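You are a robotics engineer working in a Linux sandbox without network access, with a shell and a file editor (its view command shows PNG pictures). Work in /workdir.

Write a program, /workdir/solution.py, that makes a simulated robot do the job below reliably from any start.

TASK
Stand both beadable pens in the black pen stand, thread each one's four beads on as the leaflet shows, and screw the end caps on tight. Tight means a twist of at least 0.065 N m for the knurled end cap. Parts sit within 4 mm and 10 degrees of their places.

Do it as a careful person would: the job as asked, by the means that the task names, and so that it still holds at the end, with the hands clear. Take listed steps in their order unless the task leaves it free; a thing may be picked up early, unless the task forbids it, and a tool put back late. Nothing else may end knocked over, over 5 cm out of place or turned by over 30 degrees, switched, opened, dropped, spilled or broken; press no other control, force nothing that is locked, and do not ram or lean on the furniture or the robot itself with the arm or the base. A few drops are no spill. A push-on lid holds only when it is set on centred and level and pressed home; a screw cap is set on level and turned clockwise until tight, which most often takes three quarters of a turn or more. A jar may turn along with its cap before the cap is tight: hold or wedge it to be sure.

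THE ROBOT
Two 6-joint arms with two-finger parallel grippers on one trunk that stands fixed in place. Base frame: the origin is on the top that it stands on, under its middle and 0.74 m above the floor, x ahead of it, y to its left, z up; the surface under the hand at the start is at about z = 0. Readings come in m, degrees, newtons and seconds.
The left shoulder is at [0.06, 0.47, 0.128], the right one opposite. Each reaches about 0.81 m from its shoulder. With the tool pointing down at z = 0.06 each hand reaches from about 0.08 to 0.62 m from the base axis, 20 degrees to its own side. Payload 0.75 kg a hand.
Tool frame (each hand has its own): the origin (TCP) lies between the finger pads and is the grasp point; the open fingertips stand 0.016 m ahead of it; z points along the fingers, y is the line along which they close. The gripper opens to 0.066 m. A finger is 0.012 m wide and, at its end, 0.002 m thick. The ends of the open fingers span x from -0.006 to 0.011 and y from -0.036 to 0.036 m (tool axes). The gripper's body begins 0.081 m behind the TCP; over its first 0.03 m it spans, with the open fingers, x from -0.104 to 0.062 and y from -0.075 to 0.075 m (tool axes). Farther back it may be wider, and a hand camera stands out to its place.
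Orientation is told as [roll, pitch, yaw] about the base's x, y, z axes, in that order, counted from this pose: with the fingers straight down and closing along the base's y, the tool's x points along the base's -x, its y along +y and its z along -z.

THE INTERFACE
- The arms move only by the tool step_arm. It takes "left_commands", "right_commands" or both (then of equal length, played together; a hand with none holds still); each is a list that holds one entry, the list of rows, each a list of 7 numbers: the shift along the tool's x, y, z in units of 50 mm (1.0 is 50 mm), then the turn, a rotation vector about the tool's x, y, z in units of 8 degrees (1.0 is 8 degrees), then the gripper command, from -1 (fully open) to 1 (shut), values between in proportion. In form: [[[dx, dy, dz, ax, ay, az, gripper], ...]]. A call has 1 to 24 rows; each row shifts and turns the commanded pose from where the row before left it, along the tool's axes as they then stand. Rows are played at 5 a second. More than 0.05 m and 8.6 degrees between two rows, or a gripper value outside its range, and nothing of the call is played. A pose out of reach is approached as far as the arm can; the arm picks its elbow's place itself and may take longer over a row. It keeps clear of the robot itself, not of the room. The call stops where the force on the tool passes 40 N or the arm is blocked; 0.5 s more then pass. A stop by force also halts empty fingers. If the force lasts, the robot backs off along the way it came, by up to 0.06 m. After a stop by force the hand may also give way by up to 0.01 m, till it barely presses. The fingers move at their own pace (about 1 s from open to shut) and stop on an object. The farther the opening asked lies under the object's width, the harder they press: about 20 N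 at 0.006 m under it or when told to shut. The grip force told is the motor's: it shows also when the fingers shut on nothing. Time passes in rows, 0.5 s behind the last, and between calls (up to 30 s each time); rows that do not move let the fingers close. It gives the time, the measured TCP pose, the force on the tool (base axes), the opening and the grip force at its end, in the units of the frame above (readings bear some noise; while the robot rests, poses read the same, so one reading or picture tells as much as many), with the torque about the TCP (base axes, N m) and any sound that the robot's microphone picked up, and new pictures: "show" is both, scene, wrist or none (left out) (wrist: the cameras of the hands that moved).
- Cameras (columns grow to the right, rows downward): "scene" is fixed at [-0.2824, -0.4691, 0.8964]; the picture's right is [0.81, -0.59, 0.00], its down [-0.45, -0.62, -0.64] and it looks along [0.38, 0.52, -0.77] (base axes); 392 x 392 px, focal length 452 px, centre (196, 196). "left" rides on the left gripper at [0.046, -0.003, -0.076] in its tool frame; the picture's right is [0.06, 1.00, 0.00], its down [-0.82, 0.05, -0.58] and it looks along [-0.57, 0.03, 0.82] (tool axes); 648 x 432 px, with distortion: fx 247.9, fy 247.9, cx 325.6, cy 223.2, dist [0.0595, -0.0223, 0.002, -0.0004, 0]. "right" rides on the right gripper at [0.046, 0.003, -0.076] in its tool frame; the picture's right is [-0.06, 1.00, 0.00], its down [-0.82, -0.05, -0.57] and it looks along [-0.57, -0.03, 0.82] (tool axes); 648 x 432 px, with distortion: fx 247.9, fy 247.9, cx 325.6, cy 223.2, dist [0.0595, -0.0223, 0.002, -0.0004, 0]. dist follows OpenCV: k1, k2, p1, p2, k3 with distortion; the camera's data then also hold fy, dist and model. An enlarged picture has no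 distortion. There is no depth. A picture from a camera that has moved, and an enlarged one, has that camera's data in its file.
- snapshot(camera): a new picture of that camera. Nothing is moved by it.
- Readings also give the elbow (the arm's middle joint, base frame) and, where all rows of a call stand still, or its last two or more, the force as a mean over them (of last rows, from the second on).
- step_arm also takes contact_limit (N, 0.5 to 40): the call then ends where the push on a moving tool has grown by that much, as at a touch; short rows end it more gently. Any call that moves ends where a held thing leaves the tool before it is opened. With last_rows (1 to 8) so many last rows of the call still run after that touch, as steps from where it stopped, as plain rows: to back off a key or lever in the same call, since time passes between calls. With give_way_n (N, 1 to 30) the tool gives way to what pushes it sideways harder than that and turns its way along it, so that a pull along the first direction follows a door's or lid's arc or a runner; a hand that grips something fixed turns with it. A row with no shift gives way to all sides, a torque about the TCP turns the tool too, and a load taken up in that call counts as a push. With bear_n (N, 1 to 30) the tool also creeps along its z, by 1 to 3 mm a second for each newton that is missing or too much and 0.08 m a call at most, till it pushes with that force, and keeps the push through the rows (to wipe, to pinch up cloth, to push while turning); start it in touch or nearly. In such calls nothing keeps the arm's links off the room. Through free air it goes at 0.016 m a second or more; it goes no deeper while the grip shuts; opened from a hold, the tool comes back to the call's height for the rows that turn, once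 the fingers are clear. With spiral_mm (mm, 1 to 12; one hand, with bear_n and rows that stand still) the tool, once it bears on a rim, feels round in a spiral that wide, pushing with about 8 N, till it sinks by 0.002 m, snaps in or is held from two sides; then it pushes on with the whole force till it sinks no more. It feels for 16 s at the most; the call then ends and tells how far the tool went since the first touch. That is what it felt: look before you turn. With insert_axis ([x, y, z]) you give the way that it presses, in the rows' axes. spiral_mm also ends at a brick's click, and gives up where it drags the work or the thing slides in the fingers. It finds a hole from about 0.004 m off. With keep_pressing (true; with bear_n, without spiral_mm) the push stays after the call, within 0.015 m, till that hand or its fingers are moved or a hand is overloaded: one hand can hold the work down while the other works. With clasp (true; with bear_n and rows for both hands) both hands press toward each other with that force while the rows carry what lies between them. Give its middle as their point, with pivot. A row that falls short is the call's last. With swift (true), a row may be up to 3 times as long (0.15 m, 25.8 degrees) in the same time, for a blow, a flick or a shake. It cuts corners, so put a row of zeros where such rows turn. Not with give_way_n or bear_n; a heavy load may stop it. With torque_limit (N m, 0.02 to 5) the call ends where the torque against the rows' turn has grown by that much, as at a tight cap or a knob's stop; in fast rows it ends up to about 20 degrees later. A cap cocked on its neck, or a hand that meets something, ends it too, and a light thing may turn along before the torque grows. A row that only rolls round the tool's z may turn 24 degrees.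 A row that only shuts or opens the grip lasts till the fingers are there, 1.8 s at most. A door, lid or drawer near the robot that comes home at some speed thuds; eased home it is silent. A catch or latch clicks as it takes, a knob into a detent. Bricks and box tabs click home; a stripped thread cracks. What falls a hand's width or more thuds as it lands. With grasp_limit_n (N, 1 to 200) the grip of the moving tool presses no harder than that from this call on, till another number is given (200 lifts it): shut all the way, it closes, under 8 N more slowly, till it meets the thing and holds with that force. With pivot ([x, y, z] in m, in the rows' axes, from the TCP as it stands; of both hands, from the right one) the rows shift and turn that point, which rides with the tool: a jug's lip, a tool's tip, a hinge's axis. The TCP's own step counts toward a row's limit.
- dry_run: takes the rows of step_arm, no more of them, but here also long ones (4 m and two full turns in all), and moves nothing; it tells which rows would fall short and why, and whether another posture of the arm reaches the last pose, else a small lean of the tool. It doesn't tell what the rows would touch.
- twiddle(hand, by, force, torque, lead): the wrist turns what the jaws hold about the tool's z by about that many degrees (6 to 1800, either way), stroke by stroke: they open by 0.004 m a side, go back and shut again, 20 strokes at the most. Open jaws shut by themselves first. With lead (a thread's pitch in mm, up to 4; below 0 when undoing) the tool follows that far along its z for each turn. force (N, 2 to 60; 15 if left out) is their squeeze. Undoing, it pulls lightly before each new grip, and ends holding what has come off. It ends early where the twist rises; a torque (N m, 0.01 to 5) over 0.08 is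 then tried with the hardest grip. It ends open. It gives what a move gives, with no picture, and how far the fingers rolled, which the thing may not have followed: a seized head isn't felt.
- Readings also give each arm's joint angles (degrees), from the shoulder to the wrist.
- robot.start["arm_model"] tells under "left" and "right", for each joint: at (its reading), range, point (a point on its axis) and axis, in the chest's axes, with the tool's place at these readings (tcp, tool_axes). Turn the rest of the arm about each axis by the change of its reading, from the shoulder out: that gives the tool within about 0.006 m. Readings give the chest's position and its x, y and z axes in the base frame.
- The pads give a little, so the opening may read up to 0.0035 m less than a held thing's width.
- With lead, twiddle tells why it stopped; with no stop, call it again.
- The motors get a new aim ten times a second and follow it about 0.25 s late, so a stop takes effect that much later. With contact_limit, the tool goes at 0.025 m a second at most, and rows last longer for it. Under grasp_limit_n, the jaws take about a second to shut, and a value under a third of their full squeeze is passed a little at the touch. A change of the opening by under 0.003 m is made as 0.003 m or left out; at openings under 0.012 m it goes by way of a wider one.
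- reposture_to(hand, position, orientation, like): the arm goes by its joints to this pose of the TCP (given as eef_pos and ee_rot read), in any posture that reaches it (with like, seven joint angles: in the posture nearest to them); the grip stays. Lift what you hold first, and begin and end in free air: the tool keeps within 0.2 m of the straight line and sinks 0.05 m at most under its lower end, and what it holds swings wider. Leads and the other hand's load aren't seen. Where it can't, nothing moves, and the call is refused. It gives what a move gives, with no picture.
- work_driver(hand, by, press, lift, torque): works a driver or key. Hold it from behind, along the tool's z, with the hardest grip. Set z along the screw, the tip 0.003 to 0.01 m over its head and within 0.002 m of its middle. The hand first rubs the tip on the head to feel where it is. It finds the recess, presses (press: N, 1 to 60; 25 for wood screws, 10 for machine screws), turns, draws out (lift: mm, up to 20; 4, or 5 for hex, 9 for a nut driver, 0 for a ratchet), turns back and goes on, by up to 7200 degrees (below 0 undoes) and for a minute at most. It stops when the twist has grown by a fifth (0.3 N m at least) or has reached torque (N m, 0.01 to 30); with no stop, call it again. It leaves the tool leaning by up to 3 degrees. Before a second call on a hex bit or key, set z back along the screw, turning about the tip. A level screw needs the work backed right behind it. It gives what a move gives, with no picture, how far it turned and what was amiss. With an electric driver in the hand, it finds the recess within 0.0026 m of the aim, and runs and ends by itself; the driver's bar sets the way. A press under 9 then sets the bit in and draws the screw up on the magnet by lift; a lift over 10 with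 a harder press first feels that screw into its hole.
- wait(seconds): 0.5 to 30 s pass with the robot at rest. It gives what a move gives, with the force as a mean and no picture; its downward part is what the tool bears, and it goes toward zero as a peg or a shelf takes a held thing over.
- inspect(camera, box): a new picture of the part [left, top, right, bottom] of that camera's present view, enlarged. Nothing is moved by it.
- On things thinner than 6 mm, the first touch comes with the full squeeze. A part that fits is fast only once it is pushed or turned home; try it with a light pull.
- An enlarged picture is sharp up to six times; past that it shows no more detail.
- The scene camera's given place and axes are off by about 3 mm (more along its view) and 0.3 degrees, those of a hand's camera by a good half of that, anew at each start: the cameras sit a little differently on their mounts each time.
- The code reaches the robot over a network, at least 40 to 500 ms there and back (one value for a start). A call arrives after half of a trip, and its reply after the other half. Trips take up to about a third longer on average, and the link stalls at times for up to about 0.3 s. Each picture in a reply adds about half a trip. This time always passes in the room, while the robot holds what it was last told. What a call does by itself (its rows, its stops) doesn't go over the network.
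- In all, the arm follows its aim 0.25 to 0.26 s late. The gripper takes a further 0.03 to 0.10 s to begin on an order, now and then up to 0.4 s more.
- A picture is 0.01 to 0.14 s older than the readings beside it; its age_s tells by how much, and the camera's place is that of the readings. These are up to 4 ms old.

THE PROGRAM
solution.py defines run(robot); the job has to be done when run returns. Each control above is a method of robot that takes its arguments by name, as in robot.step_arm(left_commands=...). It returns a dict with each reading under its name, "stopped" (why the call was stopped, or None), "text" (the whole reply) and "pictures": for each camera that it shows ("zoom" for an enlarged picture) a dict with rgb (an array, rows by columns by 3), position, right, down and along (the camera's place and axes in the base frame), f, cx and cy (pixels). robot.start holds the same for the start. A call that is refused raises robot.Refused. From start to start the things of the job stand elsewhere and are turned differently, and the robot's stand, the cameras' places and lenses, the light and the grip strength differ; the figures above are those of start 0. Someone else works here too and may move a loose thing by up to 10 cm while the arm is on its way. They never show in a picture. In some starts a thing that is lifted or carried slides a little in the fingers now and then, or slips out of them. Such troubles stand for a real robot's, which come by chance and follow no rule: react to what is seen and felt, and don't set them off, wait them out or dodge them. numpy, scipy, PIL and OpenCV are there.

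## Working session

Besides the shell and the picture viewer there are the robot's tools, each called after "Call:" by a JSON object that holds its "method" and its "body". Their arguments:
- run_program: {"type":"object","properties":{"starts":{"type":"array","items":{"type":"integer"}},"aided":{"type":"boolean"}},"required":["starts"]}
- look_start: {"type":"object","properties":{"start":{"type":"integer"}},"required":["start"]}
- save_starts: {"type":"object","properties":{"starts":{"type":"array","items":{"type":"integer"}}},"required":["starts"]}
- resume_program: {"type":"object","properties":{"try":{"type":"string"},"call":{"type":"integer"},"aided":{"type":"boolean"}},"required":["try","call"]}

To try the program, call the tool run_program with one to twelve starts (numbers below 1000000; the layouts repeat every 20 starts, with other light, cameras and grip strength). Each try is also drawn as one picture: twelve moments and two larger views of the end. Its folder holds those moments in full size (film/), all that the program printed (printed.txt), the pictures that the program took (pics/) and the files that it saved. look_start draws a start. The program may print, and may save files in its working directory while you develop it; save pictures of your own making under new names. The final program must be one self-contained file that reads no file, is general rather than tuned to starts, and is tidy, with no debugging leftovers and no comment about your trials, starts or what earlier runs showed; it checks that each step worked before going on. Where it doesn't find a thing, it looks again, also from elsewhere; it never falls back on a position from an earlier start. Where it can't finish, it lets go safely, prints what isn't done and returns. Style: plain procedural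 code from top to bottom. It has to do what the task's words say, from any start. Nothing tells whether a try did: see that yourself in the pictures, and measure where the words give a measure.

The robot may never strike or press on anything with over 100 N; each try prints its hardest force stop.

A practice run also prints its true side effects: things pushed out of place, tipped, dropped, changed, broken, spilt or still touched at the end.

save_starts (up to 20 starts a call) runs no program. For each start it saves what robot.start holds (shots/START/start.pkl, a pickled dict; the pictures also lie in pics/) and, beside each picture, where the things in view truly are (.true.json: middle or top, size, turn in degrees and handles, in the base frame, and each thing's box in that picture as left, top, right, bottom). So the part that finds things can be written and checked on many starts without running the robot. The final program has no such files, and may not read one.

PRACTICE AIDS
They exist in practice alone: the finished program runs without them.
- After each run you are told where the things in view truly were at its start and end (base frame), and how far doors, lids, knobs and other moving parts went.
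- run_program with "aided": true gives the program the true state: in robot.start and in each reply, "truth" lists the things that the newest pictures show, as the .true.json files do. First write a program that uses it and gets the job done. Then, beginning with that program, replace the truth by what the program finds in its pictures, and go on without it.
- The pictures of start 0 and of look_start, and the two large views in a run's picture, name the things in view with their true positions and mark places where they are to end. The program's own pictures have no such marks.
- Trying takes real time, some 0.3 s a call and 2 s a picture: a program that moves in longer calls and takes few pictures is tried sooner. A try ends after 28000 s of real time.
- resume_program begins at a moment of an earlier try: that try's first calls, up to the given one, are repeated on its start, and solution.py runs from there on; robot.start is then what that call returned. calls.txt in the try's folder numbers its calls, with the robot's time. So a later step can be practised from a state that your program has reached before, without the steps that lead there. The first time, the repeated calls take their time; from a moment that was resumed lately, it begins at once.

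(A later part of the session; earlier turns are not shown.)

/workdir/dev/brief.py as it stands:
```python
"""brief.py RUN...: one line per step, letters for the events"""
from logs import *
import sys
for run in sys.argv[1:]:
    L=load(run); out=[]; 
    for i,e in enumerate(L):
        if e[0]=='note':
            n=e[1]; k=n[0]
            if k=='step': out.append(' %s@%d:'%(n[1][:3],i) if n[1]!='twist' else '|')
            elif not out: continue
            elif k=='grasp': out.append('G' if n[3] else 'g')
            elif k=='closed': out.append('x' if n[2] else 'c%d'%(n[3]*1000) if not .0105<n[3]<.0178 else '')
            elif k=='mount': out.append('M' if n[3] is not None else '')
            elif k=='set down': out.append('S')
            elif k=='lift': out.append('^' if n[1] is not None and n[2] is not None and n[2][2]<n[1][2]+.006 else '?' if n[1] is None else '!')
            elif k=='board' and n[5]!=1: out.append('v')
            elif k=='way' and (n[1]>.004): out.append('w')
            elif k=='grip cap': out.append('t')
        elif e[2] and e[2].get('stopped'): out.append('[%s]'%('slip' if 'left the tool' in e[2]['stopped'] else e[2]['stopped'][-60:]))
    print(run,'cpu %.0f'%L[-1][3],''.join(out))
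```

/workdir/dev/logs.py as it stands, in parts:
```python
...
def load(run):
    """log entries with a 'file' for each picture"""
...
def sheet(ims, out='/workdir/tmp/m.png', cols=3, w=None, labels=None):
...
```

Call:
{"method": "run_program", "body": {"starts": [1033,1034,1036,1037,1038,1039,1040,1041,1042,1043,1044,1045], "aided": true}}

```text
start 1033: the program ran to its end; ended at 923 s after 751 calls; force stops 0; side effects: none; picture: runs/043_start1033/film.png
truly, at the start (base frame, m): black pen stand middle [0.228, -0.003, 0.024], turned -98.0 degrees; pink beadable pen middle [0.258, 0.185, 0.078], turned -90.0 degrees; purple round bead middle [0.175, -0.258, 0.014], turned 36.0 degrees; gold spacer bead middle [0.257, 0.095, 0.004], turned -98.0 degrees; white faceted bead middle [0.105, -0.284, 0.007], turned -78.0 degrees; teal beadable pen middle [0.258, -0.195, 0.078], turned -90.0 degrees; blue round bead middle [0.142, 0.263, 0.014], turned 22.0 degrees; yellow faceted bead middle [0.223, 0.294, 0.007], turned -20.0 degrees; silver spacer bead middle [0.299, -0.248, 0.004], turned 95.0 degrees; green round bead middle [0.224, -0.205, 0.014], turned 63.0 degrees; knurled end cap middle [0.197, 0.143, 0.013], turned 25.0 degrees; knurled end cap middle [0.153, -0.19, 0.013], turned 76.0 degrees; bead board middle [0.2, -0.195, 0.025], turned -90.0 degrees; pink t-shirt middle [0.462, -0.461, 0.026], its own corners (two of the hem, then the upper outer ends) [[0.48, -0.468, 0.001], [0.446, -0.41, 0.001], [0.424, -0.374, 0.005], [0.529, -0.534, 0.001]], the middle of its top edge [0.461, -0.346, 0.001], 24% lying open; bead board middle [0.2, 0.185, 0.025], turned -90.0 degrees; beaded pens leaflet middle [0.479, -0.058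, 0.133], turned -94.0 degrees
truly, at the end (base frame, m): black pen stand middle [0.228, -0.003, 0.024], turned -98.0 degrees; pink beadable pen middle [0.234, 0.037, 0.076], turned 169.0 degrees; purple round bead middle [0.234, 0.036, 0.089], turned 176.0 degrees; gold spacer bead middle [0.234, 0.037, 0.101], turned 16.0 degrees; white faceted bead middle [0.234, 0.037, 0.112], turned 139.0 degrees; red round bead middle [0.234, 0.037, 0.127], turned 31.0 degrees; teal beadable pen middle [0.222, -0.042, 0.076], turned 170.0 degrees; green round bead middle [0.223, -0.043, 0.127], turned 135.0 degrees; knurled end cap middle [0.222, -0.042, 0.142], turned -162.0 degrees; knurled end cap middle [0.234, 0.037, 0.142], turned 160.0 degrees; pink t-shirt middle [0.462, -0.461, 0.026], its own corners (two of the hem, then the upper outer ends) [[0.48, -0.468, 0.001], [0.446, -0.41, 0.001], [0.424, -0.374, 0.005], [0.529, -0.534, 0.001]], the middle of its top edge [0.461, -0.346, 0.001], 24% lying open; bead board middle [0.2, -0.196, 0.025], turned -90.0 degrees; bead board middle [0.199, 0.186, 0.025], turned -90.0 degrees
Both pens are beaded and their caps are tight.

start 1034: the program ran to its end; ended at 1288 s after 755 calls; force stops 0; side effects: none; picture: runs/043_start1034/film.png
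truly, at the start (base frame, m): black pen stand middle [0.256, -0.022, 0.024], turned -105.0 degrees; pink beadable pen middle [0.258, 0.185, 0.078], turned -90.0 degrees; purple round bead middle [0.283, -0.148, 0.014], turned -36.0 degrees; white faceted bead middle [0.092, -0.174, 0.008], turned -145.0 degrees; red round bead middle [0.195, 0.289, 0.008], turned 145.0 degrees; teal beadable pen middle [0.258, -0.195, 0.078], turned -90.0 degrees; blue round bead middle [0.221, 0.218, 0.014], turned 47.0 degrees; yellow faceted bead middle [0.3, 0.274, 0.007], turned 13.0 degrees; silver spacer bead middle [0.252, -0.27, 0.01], turned 42.0 degrees; green round bead middle [0.215, -0.219, 0.014], turned -58.0 degrees; knurled end cap middle [0.267, 0.144, 0.013], turned -159.0 degrees; beaded pens leaflet middle [0.455, -0.001, 0.133], turned -78.0 degrees; pink t-shirt middle [0.462, -0.461, 0.026], its own corners (two of the hem, then the upper outer ends) [[0.48, -0.468, 0.001], [0.446, -0.41, 0.001], [0.424, -0.374, 0.005], [0.529, -0.534, 0.001]], the middle of its top edge [0.461, -0.346, 0.001], 24% lying open; bead board middle [0.2, 0.185, 0.025], turned -90.0 degrees; bead board middle [0.2, -0.195, 0.025], turned -90.0 degrees
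truly, at the end (base frame, m): black pen stand middle [0.256, -0.022, 0.024], turned -105.0 degrees; pink beadable pen middle [0.266, 0.017, 0.076], turned 162.0 degrees; purple round bead middle [0.266, 0.017, 0.089], turned 66.0 degrees; gold spacer bead middle [0.267, 0.016, 0.101], turned 128.0 degrees; white faceted bead middle [0.266, 0.017, 0.112], turned 77.0 degrees; red round bead middle [0.266, 0.017, 0.127], turned 165.0 degrees; teal beadable pen middle [0.246, -0.061, 0.076], turned -109.0 degrees; blue round bead middle [0.245, -0.061, 0.089], turned -112.0 degrees; yellow faceted bead middle [0.246, -0.061, 0.104], turned 144.0 degrees; silver spacer bead middle [0.246, -0.061, 0.115], turned -14.0 degrees; green round bead middle [0.246, -0.061, 0.127], turned 174.0 degrees; knurled end cap middle [0.266, 0.017, 0.142], turned 17.0 degrees; knurled end cap middle [0.246, -0.061, 0.142], turned -118.0 degrees; pink t-shirt middle [0.462, -0.461, 0.026], its own corners (two of the hem, then the upper outer ends) [[0.48, -0.468, 0.001], [0.446, -0.41, 0.001], [0.424, -0.374, 0.005], [0.529, -0.534, 0.001]], the middle of its top edge [0.461, -0.346, 0.001], 24% lying open; bead board middle [0.2, -0.2, 0.025], turned -91.0 degrees; bead board middle [0.199, 0.186, 0.025], turned -90.0 degrees
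Both pens are beaded and their caps are tight.

start 1036: the program ran to its end; ended at 924 s after 760 calls; force stops 0; side effects: none; picture: runs/043_start1036/film.png
truly, at the start (base frame, m): black pen stand middle [0.228, -0.112, 0.024], turned -84.0 degrees; pink beadable pen middle [0.258, 0.085, 0.078], turned -90.0 degrees; purple round bead middle [0.269, -0.358, 0.014], turned -38.0 degrees; white faceted bead middle [0.081, -0.336, 0.007], turned -74.0 degrees; red round bead middle [0.25, -0.013, 0.008], turned -15.0 degrees; teal beadable pen middle [0.258, -0.295, 0.078], turned -90.0 degrees; blue round bead middle [0.236, 0.146, 0.014], turned 69.0 degrees; yellow faceted bead middle [0.29, 0.177, 0.008], turned 155.0 degrees; silver spacer bead middle [0.241, -0.261, 0.01], turned 3.0 degrees; green round bead middle [0.222, -0.297, 0.014], turned -159.0 degrees; knurled end cap middle [0.207, 0.016, 0.013], turned -79.0 degrees; knurled end cap middle [0.158, -0.294, 0.013], turned -91.0 degrees; bead board middle [0.2, -0.295, 0.025], turned -90.0 degrees; pink t-shirt middle [0.462, -0.561, 0.026], its own corners (two of the hem, then the upper outer ends) [[0.48, -0.568, 0.001], [0.446, -0.51, 0.001], [0.424, -0.474, 0.005], [0.529, -0.634, 0.001]], the middle of its top edge [0.462, -0.446, 0.001], 24% lying open; folded teal t-shirt middle [0.396, 0.778, 0.031], turned -89.0 degrees; folded purple t-shirt middle [0.403, 0.779, 0.01], turned -91.0 degrees
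truly, at the end (base frame, m): black pen stand middle [0.228, -0.112, 0.024], turned -84.0 degrees; pink beadable pen middle [0.224, -0.072, 0.076], turned -87.0 degrees; purple round bead middle [0.224, -0.072, 0.089], turned 4.0 degrees; gold spacer bead middle [0.224, -0.072, 0.101], turned 62.0 degrees; white faceted bead middle [0.224, -0.072, 0.112], turned -30.0 degrees; red round bead middle [0.224, -0.072, 0.127], turned 71.0 degrees; teal beadable pen middle [0.233, -0.152, 0.076], turned -87.0 degrees; blue round bead middle [0.233, -0.152, 0.089], turned -115.0 degrees; yellow faceted bead middle [0.232, -0.151, 0.104], turned 35.0 degrees; knurled end cap middle [0.224, -0.072, 0.142], turned -160.0 degrees; knurled end cap middle [0.233, -0.152, 0.142], turned 102.0 degrees; bead board middle [0.201, -0.297, 0.025], turned -91.0 degrees; pink t-shirt middle [0.462, -0.561, 0.026], its own corners (two of the hem, then the upper outer ends) [[0.48, -0.568, 0.001], [0.446, -0.51, 0.001], [0.424, -0.474, 0.005], [0.529, -0.634, 0.001]], the middle of its top edge [0.462, -0.446, 0.001], 24% lying open; folded teal t-shirt middle [0.396, 0.778, 0.031], turned -89.0 degrees; folded purple t-shirt middle [0.403, 0.779, 0.01], turned -91.0 degrees
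Both pens are beaded and their caps are tight.

start 1037: the program ran to its end; ended at 987 s after 742 calls; force stops 0; side effects: none; picture: runs/043_start1037/film.png
truly, at the start (base frame, m): black pen stand middle [0.232, 0.002, 0.024], turned -76.0 degrees; pink beadable pen middle [0.258, 0.185, 0.078], turned -90.0 degrees; purple round bead middle [0.25, -0.244, 0.014], turned 176.0 degrees; gold spacer bead middle [0.219, 0.106, 0.01], turned -77.0 degrees; white faceted bead middle [0.177, -0.26, 0.013], turned -25.0 degrees; red round bead middle [0.33, 0.118, 0.008], turned -10.0 degrees; teal beadable pen middle [0.258, -0.195, 0.078], turned -90.0 degrees; blue round bead middle [0.175, 0.203, 0.014], turned 89.0 degrees; yellow faceted bead middle [0.283, 0.274, 0.007], turned -19.0 degrees; silver spacer bead middle [0.199, -0.223, 0.01], turned 47.0 degrees; green round bead middle [0.253, -0.145, 0.014], turned 37.0 degrees; knurled end cap middle [0.256, 0.124, 0.013], turned 179.0 degrees; knurled end cap middle [0.092, -0.251, 0.007], turned 91.0 degrees; beaded pens leaflet middle [0.475, -0.067, 0.133], turned -102.0 degrees; bead board middle [0.2, 0.185, 0.025], turned -90.0 degrees; pink t-shirt middle [0.462, -0.461, 0.026], its own corners (two of the hem, then the upper outer ends) [[0.48, -0.468, 0.001], [0.446, -0.41, 0.001], [0.424, -0.374, 0.005], [0.529, -0.534, 0.001]], the middle of its top edge [0.462, -0.346, 0.001], 24% lying open
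truly, at the end (base frame, m): black pen stand middle [0.232, 0.002, 0.024], turned -76.0 degrees; pink beadable pen middle [0.222, 0.04, 0.076], turned -166.0 degrees; purple round bead middle [0.222, 0.041, 0.089], turned -154.0 degrees; gold spacer bead middle [0.222, 0.041, 0.101], turned 83.0 degrees; white faceted bead middle [0.222, 0.041, 0.112], turned 108.0 degrees; red round bead middle [0.222, 0.041, 0.127], turned 174.0 degrees; teal beadable pen middle [0.242, -0.037, 0.076], turned -79.0 degrees; blue round bead middle [0.242, -0.038, 0.089], turned -61.0 degrees; yellow faceted bead middle [0.241, -0.038, 0.104], turned 173.0 degrees; silver spacer bead middle [0.242, -0.037, 0.115], turned 116.0 degrees; green round bead middle [0.241, -0.038, 0.127], turned 31.0 degrees; knurled end cap middle [0.242, -0.037, 0.142], turned 35.0 degrees; knurled end cap middle [0.222, 0.04, 0.142], turned 47.0 degrees; pink t-shirt middle [0.462, -0.461, 0.026], its own corners (two of the hem, then the upper outer ends) [[0.48, -0.468, 0.001], [0.446, -0.41, 0.001], [0.424, -0.374, 0.005], [0.529, -0.534, 0.001]], the middle of its top edge [0.462, -0.346, 0.001], 24% lying open; bead board middle [0.199, -0.191, 0.025], turned -89.0 degrees; bead board middle [0.199, 0.185, 0.025], turned -90.0 degrees
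Both pens are beaded and their caps are tight.

start 1038: the program ran to its end; ended at 1124 s after 815 calls; force stops 0; side effects: none; picture: runs/043_start1038/film.png
truly, at the start (base frame, m): black pen stand middle [0.128, -0.018, 0.024], turned -81.0 degrees; pink beadable pen middle [0.158, 0.185, 0.078], turned -90.0 degrees; purple round bead middle [0.16, -0.153, 0.014], turned 3.0 degrees; gold spacer bead middle [0.001, 0.169, 0.004], turned 102.0 degrees; white faceted bead middle [0.052, -0.214, 0.013], turned 118.0 degrees; red round bead middle [0.169, 0.063, 0.008], turned -164.0 degrees; teal beadable pen middle [0.158, -0.195, 0.078], turned -90.0 degrees; blue round bead middle [0.084, 0.277, 0.008], turned -135.0 degrees; yellow faceted bead middle [0.037, 0.227, 0.013], turned -27.0 degrees; knurled end cap middle [0.205, 0.177, 0.007], turned -85.0 degrees; knurled end cap middle [0.091, -0.285, 0.007], turned 69.0 degrees; pink t-shirt middle [0.362, -0.461, 0.026], its own corners (two of the hem, then the upper outer ends) [[0.38, -0.468, 0.001], [0.346, -0.41, 0.001], [0.324, -0.374, 0.005], [0.429, -0.534, 0.001]], the middle of its top edge [0.362, -0.346, 0.001], 24% lying open; beaded pens leaflet middle [0.349, 0.098, 0.133], turned -89.0 degrees; bead board middle [0.1, -0.195, 0.025], turned -90.0 degrees; bead board middle [0.1, 0.185, 0.025], turned -90.0 degrees
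truly, at the end (base frame, m): black pen stand middle [0.128, -0.018, 0.024], turned -81.0 degrees; pink beadable pen middle [0.122, 0.021, 0.076], turned -176.0 degrees; purple round bead middle [0.122, 0.021, 0.089], turned 16.0 degrees; gold spacer bead middle [0.122, 0.021, 0.101], turned -140.0 degrees; white faceted bead middle [0.122, 0.021, 0.112], turned -146.0 degrees; red round bead middle [0.122, 0.021, 0.127], turned 58.0 degrees; teal beadable pen middle [0.134, -0.058, 0.076], turned -85.0 degrees; knurled end cap middle [0.122, 0.021, 0.142], turned 32.0 degrees; knurled end cap middle [0.134, -0.058, 0.142], turned 22.0 degrees; pink t-shirt middle [0.362, -0.461, 0.026], its own corners (two of the hem, then the upper outer ends) [[0.38, -0.468, 0.001], [0.346, -0.41, 0.001], [0.324, -0.374, 0.005], [0.429, -0.534, 0.001]], the middle of its top edge [0.362, -0.346, 0.001], 24% lying open; bead board middle [0.1, -0.195, 0.025], turned -90.0 degrees; bead board middle [0.1, 0.187, 0.025], turned -90.0 degrees; beaded pens leaflet middle [0.349, 0.098, 0.133], turned -89.0 degrees
Both pens are beaded and their caps are tight.

start 1039: the program ran to its end; ended at 868 s after 711 calls; force stops 0; side effects: none; picture: runs/043_start1039/film.png
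truly, at the start (base frame, m): black pen stand middle [0.198, 0.012, 0.024], turned -89.0 degrees; pink beadable pen middle [0.258, 0.185, 0.078], turned -90.0 degrees; gold spacer bead middle [0.384, 0.25, 0.004], turned -62.0 degrees; white faceted bead middle [0.227, -0.303, 0.007], turned 78.0 degrees; red round bead middle [0.177, 0.217, 0.014], turned 119.0 degrees; teal beadable pen middle [0.258, -0.195, 0.078], turned -90.0 degrees; yellow faceted bead middle [0.299, 0.13, 0.008], turned -152.0 degrees; silver spacer bead middle [0.253, -0.145, 0.01], turned 176.0 degrees; knurled end cap middle [0.256, 0.147, 0.013], turned -43.0 degrees; beaded pens leaflet middle [0.48, -0.013, 0.133], turned -96.0 degrees; bead board middle [0.2, -0.195, 0.025], turned -90.0 degrees; bead board middle [0.2, 0.185, 0.025], turned -90.0 degrees; pink t-shirt middle [0.462, -0.461, 0.026], its own corners (two of the hem, then the upper outer ends) [[0.48, -0.468, 0.001], [0.446, -0.41, 0.001], [0.424, -0.374, 0.005], [0.529, -0.534, 0.001]], the middle of its top edge [0.462, -0.346, 0.001], 24% lying open
truly, at the end (base frame, m): black pen stand middle [0.198, 0.012, 0.024], turned -89.0 degrees; pink beadable pen middle [0.198, 0.052, 0.076], turned 177.0 degrees; purple round bead middle [0.198, 0.052, 0.089], turned -75.0 degrees; gold spacer bead middle [0.198, 0.052, 0.101], turned 48.0 degrees; white faceted bead middle [0.198, 0.052, 0.112], turned 1.0 degrees; red round bead middle [0.198, 0.052, 0.127], turned 87.0 degrees; teal beadable pen middle [0.199, -0.028, 0.076], turned -92.0 degrees; yellow faceted bead middle [0.199, -0.028, 0.104], turned -136.0 degrees; knurled end cap middle [0.198, 0.052, 0.142], turned 59.0 degrees; pink t-shirt middle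 [0.462, -0.461, 0.026], its own corners (two of the hem, then the upper outer ends) [[0.48, -0.468, 0.001], [0.446, -0.41, 0.001], [0.424, -0.374, 0.005], [0.529, -0.534, 0.001]], the middle of its top edge [0.462, -0.346, 0.001], 24% lying open; bead board middle [0.2, -0.196, 0.025], turned -90.0 degrees; bead board middle [0.199, 0.186, 0.025], turned -90.0 degrees
Both pens are beaded and their caps are tight.

start 1040: the program ran to its end; ended at 915 s after 773 calls; force stops 0; side effects: none; picture: runs/043_start1040/film.png
truly, at the start (base frame, m): black pen stand middle [0.121, 0.001, 0.024], turned -95.0 degrees; pink beadable pen middle [0.158, 0.185, 0.078], turned -90.0 degrees; purple round bead middle [0.113, -0.216, 0.014], turned -174.0 degrees; white faceted bead middle [0.182, -0.121, 0.013], turned -64.0 degrees; red round bead middle [0.123, 0.206, 0.014], turned 73.0 degrees; teal beadable pen middle [0.158, -0.195, 0.078], turned -90.0 degrees; blue round bead middle [0.168, 0.274, 0.008], turned -170.0 degrees; silver spacer bead middle [0.121, -0.258, 0.01], turned -110.0 degrees; green round bead middle [0.0, -0.159, 0.008], turned -26.0 degrees; knurled end cap middle [0.014, -0.26, 0.013], turned 138.0 degrees; pink t-shirt middle [0.362, -0.461, 0.026], its own corners (two of the hem, then the upper outer ends) [[0.38, -0.468, 0.001], [0.346, -0.41, 0.001], [0.324, -0.374, 0.005], [0.429, -0.534, 0.001]], the middle of its top edge [0.362, -0.346, 0.001], 24% lying open
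truly, at the end (base frame, m): black pen stand middle [0.121, 0.001, 0.024], turned -95.0 degrees; pink beadable pen middle [0.125, 0.041, 0.076], turned 175.0 degrees; purple round bead middle [0.124, 0.041, 0.089], turned 78.0 degrees; gold spacer bead middle [0.124, 0.04, 0.101], turned -71.0 degrees; white faceted bead middle [0.124, 0.04, 0.112], turned 63.0 degrees; red round bead middle [0.124, 0.04, 0.127], turned 26.0 degrees; teal beadable pen middle [0.118, -0.039, 0.076], turned -98.0 degrees; blue round bead middle [0.118, -0.039, 0.089], turned 8.0 degrees; yellow faceted bead middle [0.118, -0.039, 0.104], turned 121.0 degrees; green round bead middle [0.118, -0.039, 0.127], turned -123.0 degrees; knurled end cap middle [0.118, -0.039, 0.142], turned -143.0 degrees; knurled end cap middle [0.125, 0.041, 0.142], turned 13.0 degrees; pink t-shirt middle [0.362, -0.461, 0.026], its own corners (two of the hem, then the upper outer ends) [[0.38, -0.468, 0.001], [0.346, -0.41, 0.001], [0.324, -0.374, 0.005], [0.429, -0.534, 0.001]], the middle of its top edge [0.362, -0.346, 0.001], 24% lying open; bead board middle [0.1, -0.197, 0.025], turned -90.0 degrees; bead board middle [0.1, 0.186, 0.025], turned -90.0 degrees
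Both pens are beaded and their caps are tight.

start 1041: the program ran to its end; ended at 923 s after 731 calls; force stops 0; side effects: none; picture: runs/043_start1041/film.png
truly, at the start (base frame, m): black pen stand middle [0.248, -0.017, 0.024], turned 94.0 degrees; pink beadable pen middle [0.258, 0.185, 0.078], turned -90.0 degrees; gold spacer bead middle [0.101, 0.202, 0.004], turned -1.0 degrees; white faceted bead middle [0.097, -0.284, 0.008], turned -39.0 degrees; red round bead middle [0.23, 0.237, 0.014], turned -86.0 degrees; teal beadable pen middle [0.258, -0.195, 0.078], turned -90.0 degrees; blue round bead middle [0.185, 0.254, 0.014], turned -121.0 degrees; yellow faceted bead middle [0.141, 0.261, 0.013], turned 75.0 degrees; silver spacer bead middle [0.299, -0.123, 0.004], turned 13.0 degrees; green round bead middle [0.264, -0.257, 0.014], turned 162.0 degrees; knurled end cap middle [0.159, 0.171, 0.013], turned 10.0 degrees; beaded pens leaflet middle [0.461, -0.016, 0.133], turned -94.0 degrees; pink t-shirt middle [0.462, -0.461, 0.026], its own corners (two of the hem, then the upper outer ends) [[0.48, -0.468, 0.001], [0.446, -0.41, 0.001], [0.424, -0.374, 0.005], [0.529, -0.534, 0.001]], the middle of its top edge [0.462, -0.346, 0.001], 24% lying open; bead board middle [0.2, 0.185, 0.025], turned -90.0 degrees; bead board middle [0.2, -0.195, 0.025], turned -90.0 degrees
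truly, at the end (base frame, m): black pen stand middle [0.248, -0.017, 0.024], turned 94.0 degrees; pink beadable pen middle [0.245, 0.023, 0.076], turned -86.0 degrees; purple round bead middle [0.245, 0.024, 0.089], turned 20.0 degrees; gold spacer bead middle [0.245, 0.023, 0.101], turned -54.0 degrees; white faceted bead middle [0.245, 0.024, 0.112], turned -137.0 degrees; red round bead middle [0.245, 0.024, 0.127], turned 177.0 degrees; teal beadable pen middle [0.251, -0.057, 0.076], turned -89.0 degrees; blue round bead middle [0.251, -0.057, 0.089], turned 173.0 degrees; yellow faceted bead middle [0.251, -0.057, 0.104], turned -171.0 degrees; silver spacer bead middle [0.251, -0.057, 0.115], turned -103.0 degrees; green round bead middle [0.251, -0.057, 0.127], turned 166.0 degrees; knurled end cap middle [0.245, 0.023, 0.142], turned -50.0 degrees; knurled end cap middle [0.251, -0.057, 0.142], turned 34.0 degrees; pink t-shirt middle [0.462, -0.461, 0.026], its own corners (two of the hem, then the upper outer ends) [[0.48, -0.468, 0.001], [0.446, -0.41, 0.001], [0.424, -0.374, 0.005], [0.529, -0.534, 0.001]], the middle of its top edge [0.462, -0.346, 0.001], 24% lying open; bead board middle [0.2, -0.195, 0.025], turned -90.0 degrees; bead board middle [0.202, 0.184, 0.025], turned -90.0 degrees
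Both pens are beaded and their caps are tight.

start 1042: the program ran to its end; ended at 940 s after 785 calls; force stops 0; side effects: none; picture: runs/043_start1042/film.png
truly, at the start (base frame, m): black pen stand middle [0.218, -0.021, 0.024], turned -91.0 degrees; pink beadable pen middle [0.258, 0.185, 0.078], turned -90.0 degrees; purple round bead middle [0.14, -0.143, 0.014], turned -90.0 degrees; gold spacer bead middle [0.183, 0.273, 0.004], turned 146.0 degrees; white faceted bead middle [0.244, -0.125, 0.013], turned -125.0 degrees; red round bead middle [0.257, 0.235, 0.014], turned -162.0 degrees; teal beadable pen middle [0.258, -0.195, 0.078], turned -90.0 degrees; blue round bead middle [0.253, 0.096, 0.008], turned -111.0 degrees; yellow faceted bead middle [0.323, 0.184, 0.007], turned 114.0 degrees; silver spacer bead middle [0.25, -0.253, 0.01], turned 79.0 degrees; green round bead middle [0.182, -0.205, 0.014], turned -115.0 degrees; knurled end cap middle [0.226, 0.175, 0.013], turned 100.0 degrees; beaded pens leaflet middle [0.466, 0.079, 0.133], turned -94.0 degrees; bead board middle [0.2, 0.185, 0.025], turned -90.0 degrees; bead board middle [0.2, -0.195, 0.025], turned -90.0 degrees; pink t-shirt middle [0.462, -0.461, 0.026], its own corners (two of the hem, then the upper outer ends) [[0.48, -0.468, 0.001], [0.446, -0.41, 0.001], [0.424, -0.374, 0.005], [0.529, -0.534, 0.001]], the middle of its top edge [0.462, -0.346, 0.001], 24% lying open
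truly, at the end (base frame, m): black pen stand middle [0.218, -0.021, 0.024], turned -91.0 degrees; pink beadable pen middle [0.219, 0.019, 0.076], turned -93.0 degrees; purple round bead middle [0.219, 0.019, 0.089], turned -18.0 degrees; gold spacer bead middle [0.219, 0.019, 0.101], turned 164.0 degrees; white faceted bead middle [0.219, 0.019, 0.112], turned 132.0 degrees; red round bead middle [0.219, 0.019, 0.127], turned -22.0 degrees; teal beadable pen middle [0.218, -0.061, 0.076], turned -91.0 degrees; blue round bead middle [0.218, -0.061, 0.089], turned -135.0 degrees; yellow faceted bead middle [0.218, -0.06, 0.104], turned 26.0 degrees; silver spacer bead middle [0.218, -0.06, 0.115], turned 70.0 degrees; green round bead middle [0.218, -0.061, 0.127], turned -144.0 degrees; knurled end cap middle [0.219, 0.019, 0.142], turned -13.0 degrees; knurled end cap middle [0.218, -0.061, 0.142], turned 11.0 degrees; pink t-shirt middle [0.462, -0.461, 0.026], its own corners (two of the hem, then the upper outer ends) [[0.48, -0.468, 0.001], [0.446, -0.41, 0.001], [0.424, -0.374, 0.005], [0.529, -0.534, 0.001]], the middle of its top edge [0.462, -0.346, 0.001], 24% lying open; bead board middle [0.199, -0.196, 0.025], turned -90.0 degrees; bead board middle [0.199, 0.181, 0.025], turned -91.0 degrees
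Both pens are beaded and their caps are tight.

start 1043: the program ran to its end; ended at 898 s after 747 calls; force stops 0; side effects: none; picture: runs/043_start1043/film.png
truly, at the start (base frame, m): black pen stand middle [0.157, -0.042, 0.024], turned -101.0 degrees; pink beadable pen middle [0.208, 0.135, 0.078], turned -90.0 degrees; purple round bead middle [0.15, -0.222, 0.014], turned 45.0 degrees; white faceted bead middle [0.142, -0.317, 0.013], turned 165.0 degrees; teal beadable pen middle [0.208, -0.245, 0.078], turned -90.0 degrees; blue round bead middle [0.104, 0.102, 0.014], turned 31.0 degrees; yellow faceted bead middle [0.227, 0.078, 0.013], turned 121.0 degrees; silver spacer bead middle [0.234, -0.178, 0.01], turned -81.0 degrees; green round bead middle [0.035, -0.191, 0.008], turned -115.0 degrees; knurled end cap middle [0.176, 0.081, 0.013], turned 149.0 degrees; knurled end cap middle [0.137, -0.263, 0.013], turned 96.0 degrees; pink t-shirt middle [0.412, -0.511, 0.026], its own corners (two of the hem, then the upper outer ends) [[0.43, -0.518, 0.001], [0.396, -0.46, 0.001], [0.374, -0.424, 0.006], [0.479, -0.584, 0.001]], the middle of its top edge [0.412, -0.396, 0.005], 24% lying open; beaded pens leaflet middle [0.397, -0.183, 0.133], turned -98.0 degrees; bead board middle [0.15, -0.245, 0.025], turned -90.0 degrees; folded teal t-shirt middle [0.347, 0.828, 0.031], turned -90.0 degrees
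truly, at the end (base frame, m): black pen stand middle [0.157, -0.042, 0.024], turned -101.0 degrees; pink beadable pen middle [0.164, -0.003, 0.076], turned -13.0 degrees; purple round bead middle [0.164, -0.003, 0.089], turned 120.0 degrees; gold spacer bead middle [0.164, -0.003, 0.101], turned 59.0 degrees; white faceted bead middle [0.165, -0.003, 0.112], turned 48.0 degrees; red round bead middle [0.165, -0.003, 0.127], turned -29.0 degrees; teal beadable pen middle [0.15, -0.082, 0.076], turned 77.0 degrees; blue round bead middle [0.15, -0.081, 0.089], turned 44.0 degrees; yellow faceted bead middle [0.15, -0.081, 0.104], turned 84.0 degrees; green round bead middle [0.149, -0.081, 0.127], turned -152.0 degrees; knurled end cap middle [0.15, -0.082, 0.142], turned 3.0 degrees; knurled end cap middle [0.164, -0.003, 0.142], turned 31.0 degrees; pink t-shirt middle [0.412, -0.511, 0.026], its own corners (two of the hem, then the upper outer ends) [[0.43, -0.518, 0.001], [0.396, -0.46, 0.001], [0.374, -0.424, 0.006], [0.479, -0.584, 0.001]], the middle of its top edge [0.412, -0.396, 0.005], 24% lying open; bead board middle [0.149, -0.246, 0.025], turned -90.0 degrees; beaded pens leaflet middle [0.397, -0.183, 0.133], turned -98.0 degrees
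Both pens are beaded and their caps are tight.

start 1044: the program ran to its end; ended at 1135 s after 850 calls; force stops 0; side effects: none; picture: runs/043_start1044/film.png
truly, at the start (base frame, m): black pen stand middle [0.265, -0.04, 0.024], turned -84.0 degrees; pink beadable pen middle [0.308, 0.135, 0.078], turned -90.0 degrees; purple round bead middle [0.276, -0.216, 0.014], turned 7.0 degrees; gold spacer bead middle [0.344, 0.221, 0.004], turned -157.0 degrees; white faceted bead middle [0.299, -0.305, 0.013], turned -113.0 degrees; red round bead middle [0.292, 0.066, 0.014], turned -163.0 degrees; teal beadable pen middle [0.308, -0.245, 0.078], turned -90.0 degrees; blue round bead middle [0.244, 0.093, 0.014], turned 112.0 degrees; yellow faceted bead middle [0.163, 0.16, 0.013], turned 61.0 degrees; silver spacer bead middle [0.311, -0.198, 0.01], turned -104.0 degrees; green round bead middle [0.255, -0.286, 0.014], turned -68.0 degrees; knurled end cap middle [0.342, 0.043, 0.007], turned -139.0 degrees; knurled end cap middle [0.144, -0.221, 0.007], turned -82.0 degrees; bead board middle [0.25, -0.245, 0.025], turned -90.0 degrees; bead board middle [0.25, 0.135, 0.025], turned -90.0 degrees; beaded pens leaflet middle [0.505, -0.024, 0.133], turned -83.0 degrees
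truly, at the end (base frame, m): black pen stand middle [0.265, -0.04, 0.024], turned -84.0 degrees; pink beadable pen middle [0.261, 0.0, 0.076], turned -178.0 degrees; purple round bead middle [0.261, 0.0, 0.089], turned 153.0 degrees; gold spacer bead middle [0.261, 0.0, 0.101], turned -141.0 degrees; white faceted bead middle [0.261, 0.0, 0.112], turned 168.0 degrees; red round bead middle [0.261, 0.0, 0.127], turned -66.0 degrees; teal beadable pen middle [0.269, -0.08, 0.076], turned -87.0 degrees; blue round bead middle [0.269, -0.08, 0.089], turned -40.0 degrees; silver spacer bead middle [0.269, -0.08, 0.115], turned 15.0 degrees; green round bead middle [0.269, -0.08, 0.127], turned -14.0 degrees; knurled end cap middle [0.261, 0.0, 0.142], turned -68.0 degrees; knurled end cap middle [0.269, -0.08, 0.142], turned -84.0 degrees; bead board middle [0.25, -0.249, 0.025], turned -91.0 degrees; pink t-shirt middle [0.512, -0.511, 0.026], its own corners (two of the hem, then the upper outer ends) [[0.53, -0.518, 0.001], [0.496, -0.46, 0.001], [0.474, -0.424, 0.005], [0.579, -0.584, 0.001]], the middle of its top edge [0.511, -0.396, 0.001], 24% lying open; bead board middle [0.249, 0.135, 0.025], turned -90.0 degrees
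Both pens are beaded and their caps are tight.

start 1045: the program ran to its end; ended at 875 s after 725 calls; force stops 0; side effects: none; picture: runs/043_start1045/film.png
truly, at the start (base frame, m): black pen stand middle [0.227, -0.051, 0.024], turned -76.0 degrees; pink beadable pen middle [0.258, 0.135, 0.078], turned -90.0 degrees; purple round bead middle [0.204, -0.292, 0.014], turned 116.0 degrees; gold spacer bead middle [0.28, 0.057, 0.01], turned 148.0 degrees; white faceted bead middle [0.145, -0.273, 0.013], turned -112.0 degrees; red round bead middle [0.246, 0.194, 0.014], turned 43.0 degrees; teal beadable pen middle [0.258, -0.245, 0.078], turned -90.0 degrees; blue round bead middle [0.172, 0.178, 0.014], turned 59.0 degrees; yellow faceted bead middle [0.191, 0.246, 0.007], turned -112.0 degrees; silver spacer bead middle [0.152, -0.199, 0.01], turned 115.0 degrees; green round bead middle [0.252, -0.313, 0.014], turned 28.0 degrees; knurled end cap middle [0.301, 0.113, 0.007], turned -87.0 degrees; knurled end cap middle [0.091, -0.27, 0.007], turned 77.0 degrees; pink t-shirt middle [0.462, -0.511, 0.026], its own corners (two of the hem, then the upper outer ends) [[0.48, -0.518, 0.001], [0.446, -0.46, 0.001], [0.424, -0.424, 0.005], [0.529, -0.584, 0.001]], the middle of its top edge [0.462, -0.396, 0.001], 24% lying open; beaded pens leaflet middle [0.454, -0.147, 0.133], turned -97.0 degrees; bead board middle [0.2, -0.245, 0.025], turned -90.0 degrees
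truly, at the end (base frame, m): black pen stand middle [0.227, -0.051, 0.024], turned -76.0 degrees; pink beadable pen middle [0.218, -0.013, 0.076], turned -167.0 degrees; purple round bead middle [0.218, -0.013, 0.089], turned 116.0 degrees; gold spacer bead middle [0.218, -0.013, 0.101], turned 164.0 degrees; white faceted bead middle [0.218, -0.013, 0.112], turned -102.0 degrees; red round bead middle [0.218, -0.013, 0.127], turned 147.0 degrees; teal beadable pen middle [0.236, -0.09, 0.076], turned -80.0 degrees; blue round bead middle [0.237, -0.09, 0.089], turned -31.0 degrees; yellow faceted bead middle [0.237, -0.09, 0.104], turned 6.0 degrees; green round bead middle [0.237, -0.09, 0.127], turned 47.0 degrees; knurled end cap middle [0.218, -0.013, 0.142], turned 45.0 degrees; knurled end cap middle [0.236, -0.09, 0.142], turned -110.0 degrees; pink t-shirt middle [0.462, -0.511, 0.026], its own corners (two of the hem, then the upper outer ends) [[0.48, -0.518, 0.001], [0.446, -0.46, 0.001], [0.424, -0.424, 0.005], [0.529, -0.584, 0.001]], the middle of its top edge [0.462, -0.396, 0.001], 24% lying open; bead board middle [0.199, -0.246, 0.025], turned -90.0 degrees; beaded pens leaflet middle [0.454, -0.147, 0.133], turned -97.0 degrees
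Both pens are beaded and their caps are tight.
```

```bash
cd /workdir/dev; R=$(ls ../runs | grep '^043'); python3 brief.py $R 2>&1 | head -20; cat > an_end.py <<'E'
"""an_end.py RUN...: last known true heights on each pen (aided runs)"""
from logs import *
import sys
for run in sys.argv[1:]:
    L=load(run); last={}
    for e in L:
        if e[2]:
            for t in e[2].get('truth') or []:
                if 'bead' in t['name'] and 'board' not in t['name'] and 'leaflet' not in t['name']: last[t['name']]=t
                if 'cap' in t['name'] and t['centre'][2]>.13:
                    for c in ('pink','teal'):
                        p=last.get(c+' beadable pen')
                        if p and np.hypot(*(np.array(p['centre'])-t['centre'])[:2])<.004: last['cap '+c]=t
    out=[]
    for c,names in (('pink','purple gold white red'),('teal','blue yellow silver green')):
        p=last[c+' beadable pen']; row=[]
        for t in [next(v for k,v in last.items() if k.startswith(n)) for n in names.split()]+[last.get('cap '+c)]:
            row.append('%d%s'%(round(t['centre'][2]*1000),'' if np.hypot(*(np.array(p['centre'])-t['centre'])[:2])<.003 else '!') if t else '?')
        out.append('%s %d t%s: %s'%(c,round(p['centre'][2]*1000),p['tilt'],' '.join(row)))
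    print(run,' | '.join(out))
E
python3 an_end.py $R 2>&1 | head -14; python3 an_law.py $R 2>&1 | awk '{print $1,$2,$NF}' | paste - - | head -14
```

```text
043_start1033 cpu 46  pin@131:GM tea@202:GM blu@276:GM pur@344:GM yel@414:GM gol@489:GM sil@574:GM whi@652:GM gre@721:GM red@793:GM cap@864:G^MM|tttt cap@1147:vvGMM|tttt
043_start1034 cpu 47  pin@130:GM tea@211:GM blu@281:GM pur@358:GM yel@430:GM gol@508:GM sil@579:GM whi@665:GM gre@746:GM red@827:GM cap@895:G^M|tttt cap@1139:vvvGM|tttt
043_start1036 cpu 59  pin@128:GM tea@202:GM blu@289:GM pur@365:GM yel@433:GM gol@514:GvGM sil@643:GM whi@722:GM gre@794:GM red@865:GSGM cap@977:G^M|tttt cap@1220:GM|tttt
043_start1037 cpu 46  pin@127:GM tea@208:GM blu@277:GM pur@357:GM yel@435:GM gol@512:GM sil@598:G^M whi@681:GM gre@750:GM[slip]vGM red@885:GM cap@960:GM|tttt cap@1197:GM|tttt
043_start1038 cpu 113  pin@130:GM tea@201:GM blu@279:GSGSGM pur@474:GM yel@548:G^M gol@634:GM sil@714:GM whi@791:GM gre@860:GM red@931:vGM cap@1049:GM|tttt cap@1287:GSGM|tttt
043_start1039 cpu 44  pin@127:GM tea@203:GM blu@274:GM pur@352:GM yel@424:GM gol@500:GM sil@578:GM whi@659:GM gre@728:G^M red@810:G^M cap@885:GM|tttt cap@1132:GM|tttt
043_start1040 cpu 57  pin@129:GM tea@200:GM blu@277:GM pur@351:GM yel@425:GM[slip]vGM gol@638:GM sil@703:GM whi@773:GM gre@837:GM red@907:GM cap@987:GM|tttt cap@1251:GM|tttt
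043_start1041 cpu 86  pin@127:GM tea@199:GM blu@267:GM pur@343:GM yel@412:GM gol@486:GM sil@560:GM whi@640:GS[slip]SSvGSGM gre@845:GM red@915:GM cap@985:GM|tttt cap@1206:GM|tttt
043_start1042 cpu 62  pin@127:GM tea@200:GM blu@272:GM pur@365:G^M yel@445:vvGM gol@622:GM sil@691:GM whi@756:GM gre@825:GM red@895:GMMMMSGM cap@1069:GM|tttt cap@1293:GM|tttt
043_start1043 cpu 46  pin@132:GM tea@214:GM blu@284:GM pur@361:G^M yel@440:GM gol@521:GMM sil@632:GM whi@715:GM gre@789:GM red@864:GM cap@945:GMM|tttt cap@1209:G^M|tttt
043_start1044 cpu 63  pin@135:GM tea@202:GM blu@276:GvG^M pur@409:GM yel@480:GM gol@558:GM sil@630:GM whi@711:GM gre@781:GM red@857:GM cap@937:GSGM|tttt cap@1238:vvvvGMM|tttt
043_start1045 cpu 53  pin@132:GM tea@202:GM blu@275:GM pur@355:GM yel@429:GM gol@498:GM sil@574:G^M whi@655:GM gre@722:GM red@791:GM cap@863:GM|tttt cap@1093:vGSGM|tttt
043_start1033 pink 76 t0: 89 101 112 127 142 | teal 76 t0: 89 104 115 127 142
043_start1034 pink 76 t0: 89 101 112 127 142 | teal 76 t0: 89 104 115 127 142
043_start1036 pink 76 t0: 89 101 112 127 142 | teal 76 t0: 89 104 115 127 142
043_start1037 pink 76 t0: 89 101 112 127 142 | teal 76 t0: 89 104 115 127 142
043_start1038 pink 76 t0: 89 101 112 127 142 | teal 76 t0: 89 104 115 127 142
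043_start1039 pink 76 t0: 89 101 112 127 142 | teal 76 t0: 89 104 115 127 142
043_start1040 pink 76 t0: 89 101 112 127 142 | teal 76 t0: 89 104 115 127 142
043_start1041 pink 76 t0: 89 101 112 127 142 | teal 76 t0: 89 104 115 127 142
043_start1042 pink 76 t0: 89 101 112 127 142 | teal 76 t0: 89 104 115 127 142
043_start1043 pink 76 t0: 89 101 112 127 142 | teal 76 t0: 89 104 115 127 142
043_start1044 pink 76 t0: 89 101 112 127 142 | teal 76 t0: 89 104 115 127 142
043_start1045 pink 76 t0: 89 101 112 127 142 | teal 76 t0: 89 104 115 127 142
1033 F22 1126/8:15	1033 F21 1124/8:18
1034 F32 1115/6:15	1034 F32 1121/7:14
1036 F25 1112/6:12	1036 F26 1116/6:18
1037 F29 1120/8:15	1037 F29 1127/8:16
1038 F33 1120/8:15	1038 F33 1113/7:10
1039 F22 1116/7:13	1039 F22 1118/7:18
1040 F33 1123/8:16	1040 F33 1114/5:16
1041 F20 1114/8:16	1041 F20 1105/4:15
1042 F33 1121/7:15	1042 F33 1116/8:14
1043 F33 1115/4:15	1043 F34 1121/7:17
1044 F23 1120/8:15	1044 F23 1117/6:12
1045 F32 1111/7:14	1045 F32 1119/7:15
```

View /workdir/runs/043_start1039/film.png

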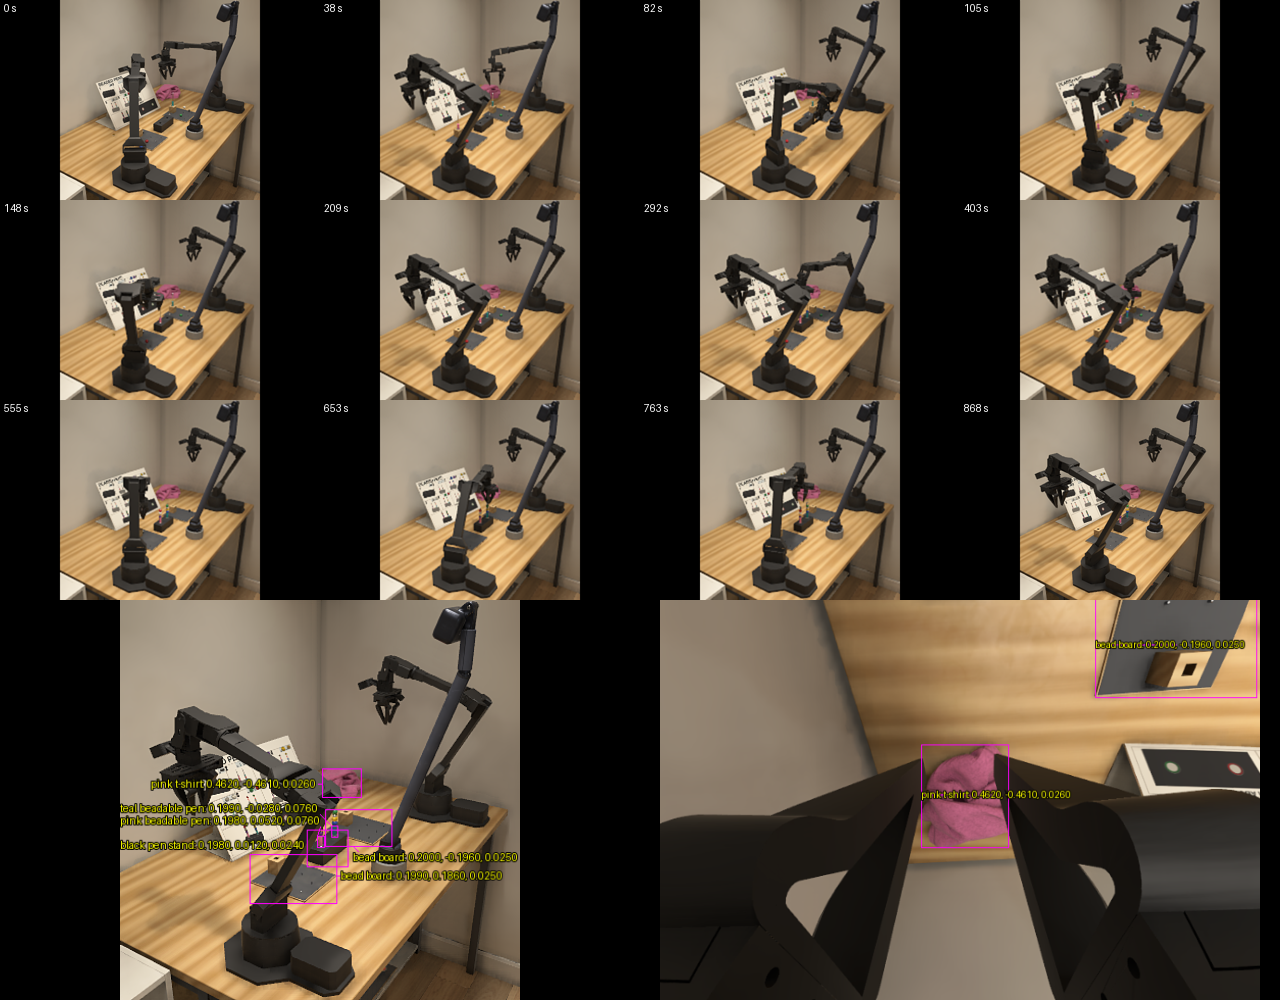

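```bash
cd /workdir/runs; cat 036_start10/printed.txt | cut -c1-220; echo; cat 031_start10/printed.txt | tail -4 | cut -c1-220; echo; head -5 036_start10/calls.txt | cut -c1-200; tail -12 036_start10/calls.txt | cut -c1-160; ls 036_start10/pics | tail -5; ls 039_start1010/pics | wc -l
```

```text
shut [187.  102.9  24.6] [-0.1, 0.4, 3.7] 0.03 w 16.2 L 0.6  ('yel', 193.0, 105.0, 13.0, -161.0, 3) ('bea', 202.0, 137.0, 25.0, -93.0, 0)
press -25 [214.  153.1  42.8] [-1.3, 0.0, 0.9] 0.01 w 0.0 L 0.9  ('yel', 193.0, 106.0, 13.0, -161.0, 3) ('bea', 202.0, 137.0, 25.0, -93.0, 0)
press -5 [213.5 153.4  23.4] [0.5, -0.6, 0.9] -0.03 w 0.0 L 0.9  ('yel', 193.0, 106.0, 13.0, -161.0, 3) ('bea', 202.0, 137.0, 25.0, -93.0, 0)
press 5 [214.6 149.5  22.6] [-1.2, 3.4, 16.0] 0.12 w 0.0 L 16.0  ('yel', 193.0, 106.0, 13.0, -161.0, 3) ('bea', 202.0, 137.0, 25.0, -93.0, 0)
press 9 [214.7 149.1  22.4] [-2.9, 8.4, 23.7] 0.27 w 0.0 L 23.7  ('yel', 193.0, 106.0, 13.0, -161.0, 3) ('bea', 202.0, 137.0, 25.0, -93.0, 0)
cycle 0 [187.1 102.9  28.9] [-1.1, -3.1, -1.5] -0.01 w 15.9 L 20.6  ('yel', 191.0, 104.0, 13.0, -167.0, 2) ('bea', 202.0, 136.0, 25.0, -94.0, 0)
cycle 1 [188.1 103.3  38.4] [1.2, 1.8, -0.4] 0.02 w 0.0 L 1.7 stopped in row 24 (right hand): the held thing lef ('yel', 190.0, 104.0, 14.0, -168.0, 6) ('bea', 201.0, 135.0, 25.0, -95.0, 0)

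press 12 [214.1 146.6  22.5] [-3.3, 4.0, 26.0] [-0.15, -0.16, 0.13] w 0.0 L [-3.3, 4.0, 26.0]  ('yel', 193, 106, 13, -161.0, 3) ('bea', 202, 137, 25, -93.0, 0)
stroke 0 [183.2 101.8  27.4] [0.7, -2.8, -10.3] [-0.02, -0.27, 0.14] w 16.5 L [-2.8, -0.6, 23.3]  ('yel', 190, 102, 13, 172.0, 4) ('bea', 202, 134, 25, -93.0, 0)
stroke 1 [190.8 100.5  30.7] [1.6, 5.5, -3.4] [-0.08, 0.02, -0.05] w 15.9 L [-3.4, 1.7, 23.6]  ('yel', 194, 103, 13, -148.0, 3) ('bea', 203, 134, 25, -93.0, 0)
stroke 2 [187.1 102.9  41.7] [0.1, -2.7, -0.2] [0.0, 0.0, 0.03] w 0.0 L [-0.4, 0.1, 2.1] stopped in row 6 (right hand): the held thing left ('yel', 193, 101, 14, -168.0, 20) ('bea', 203, 131, 25, -92.0, 0)

1 0.8 s reposture_to
2 2.0 s step_arm
3 2.9 s reposture_to
4 4.0 s step_arm
5 5.2 s step_arm
234 349.2 s step_arm
235 354.5 s step_arm
236 356.9 s step_arm
237 358.0 s step_arm
238 358.9 s step_arm
239 359.8 s step_arm
240 365.3 s step_arm
241 370.8 s step_arm
242 370.9 s inspect
243 377.3 s step_arm
244 377.5 s inspect
245 377.8 s inspect
283_zoom.png
285_zoom.json
285_zoom.png
286_zoom.json
286_zoom.png
256
```

```bash
cd /workdir/dev; python3 - <<'E' 2>&1 | head -20
from lib import *
L=load('039_start1010')
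ims=[]
for i in (452,460,421,430):
    f=L[i][2]['pictures']['zoom']['file']; im=cv2.imread(f)[...,::-1]; print(i,im.shape,L[i][1])
    ims.append(im)
a=cv2.resize(ims[0][320:420,230:360],None,fx=4,fy=4,interpolation=cv2.INTER_CUBIC)
b=cv2.resize(ims[1][270:370,400:530],None,fx=4,fy=4,interpolation=cv2.INTER_CUBIC)
c=cv2.resize(ims[3][110:210,420:550],None,fx=4,fy=4,interpolation=cv2.INTER_CUBIC)
sheet([a,b,c,cv2.resize(ims[2],(520,347))],cols=2)
E
```

```text
452 (436, 648, 3) {'camera': 'left', 'box': [355, 35, 463, 107]}
460 (436, 648, 3) {'camera': 'left', 'box': [221, 58, 329, 130]}
421 (436, 648, 3) {'camera': 'right', 'box': [257, 122, 380, 204]}
430 (436, 648, 3) {'camera': 'right', 'box': [0, 0, 648, 432]}
```

View /workdir/tmp/m.png

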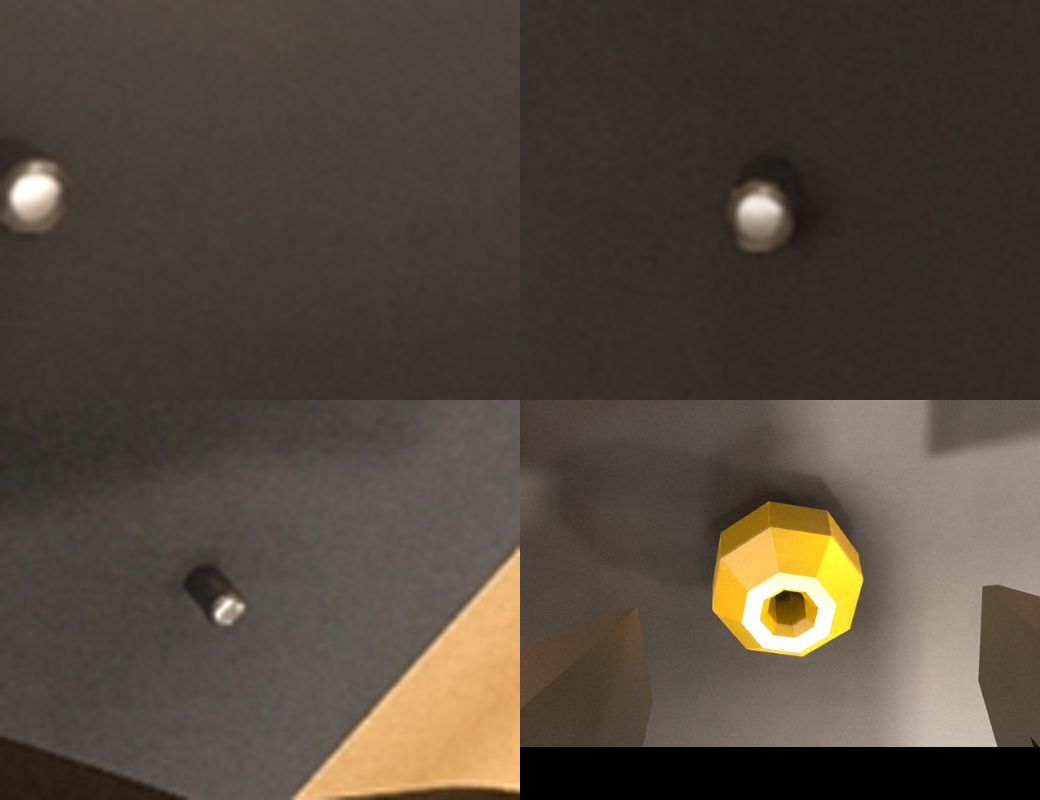

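```bash
cd /workdir/dev; grep -l pressing_pose src_v*/*.py; f=$(grep -l 'def pressing_pose' src_v*/*.py | tail -1); sed -n '/^def pressing_pose/,/^def [a-z_]*(.*$/p' $f | head -60; grep -h -A8 '^def arm_balls' src_v*/*.py | head -12
```

```text
(no output)
```

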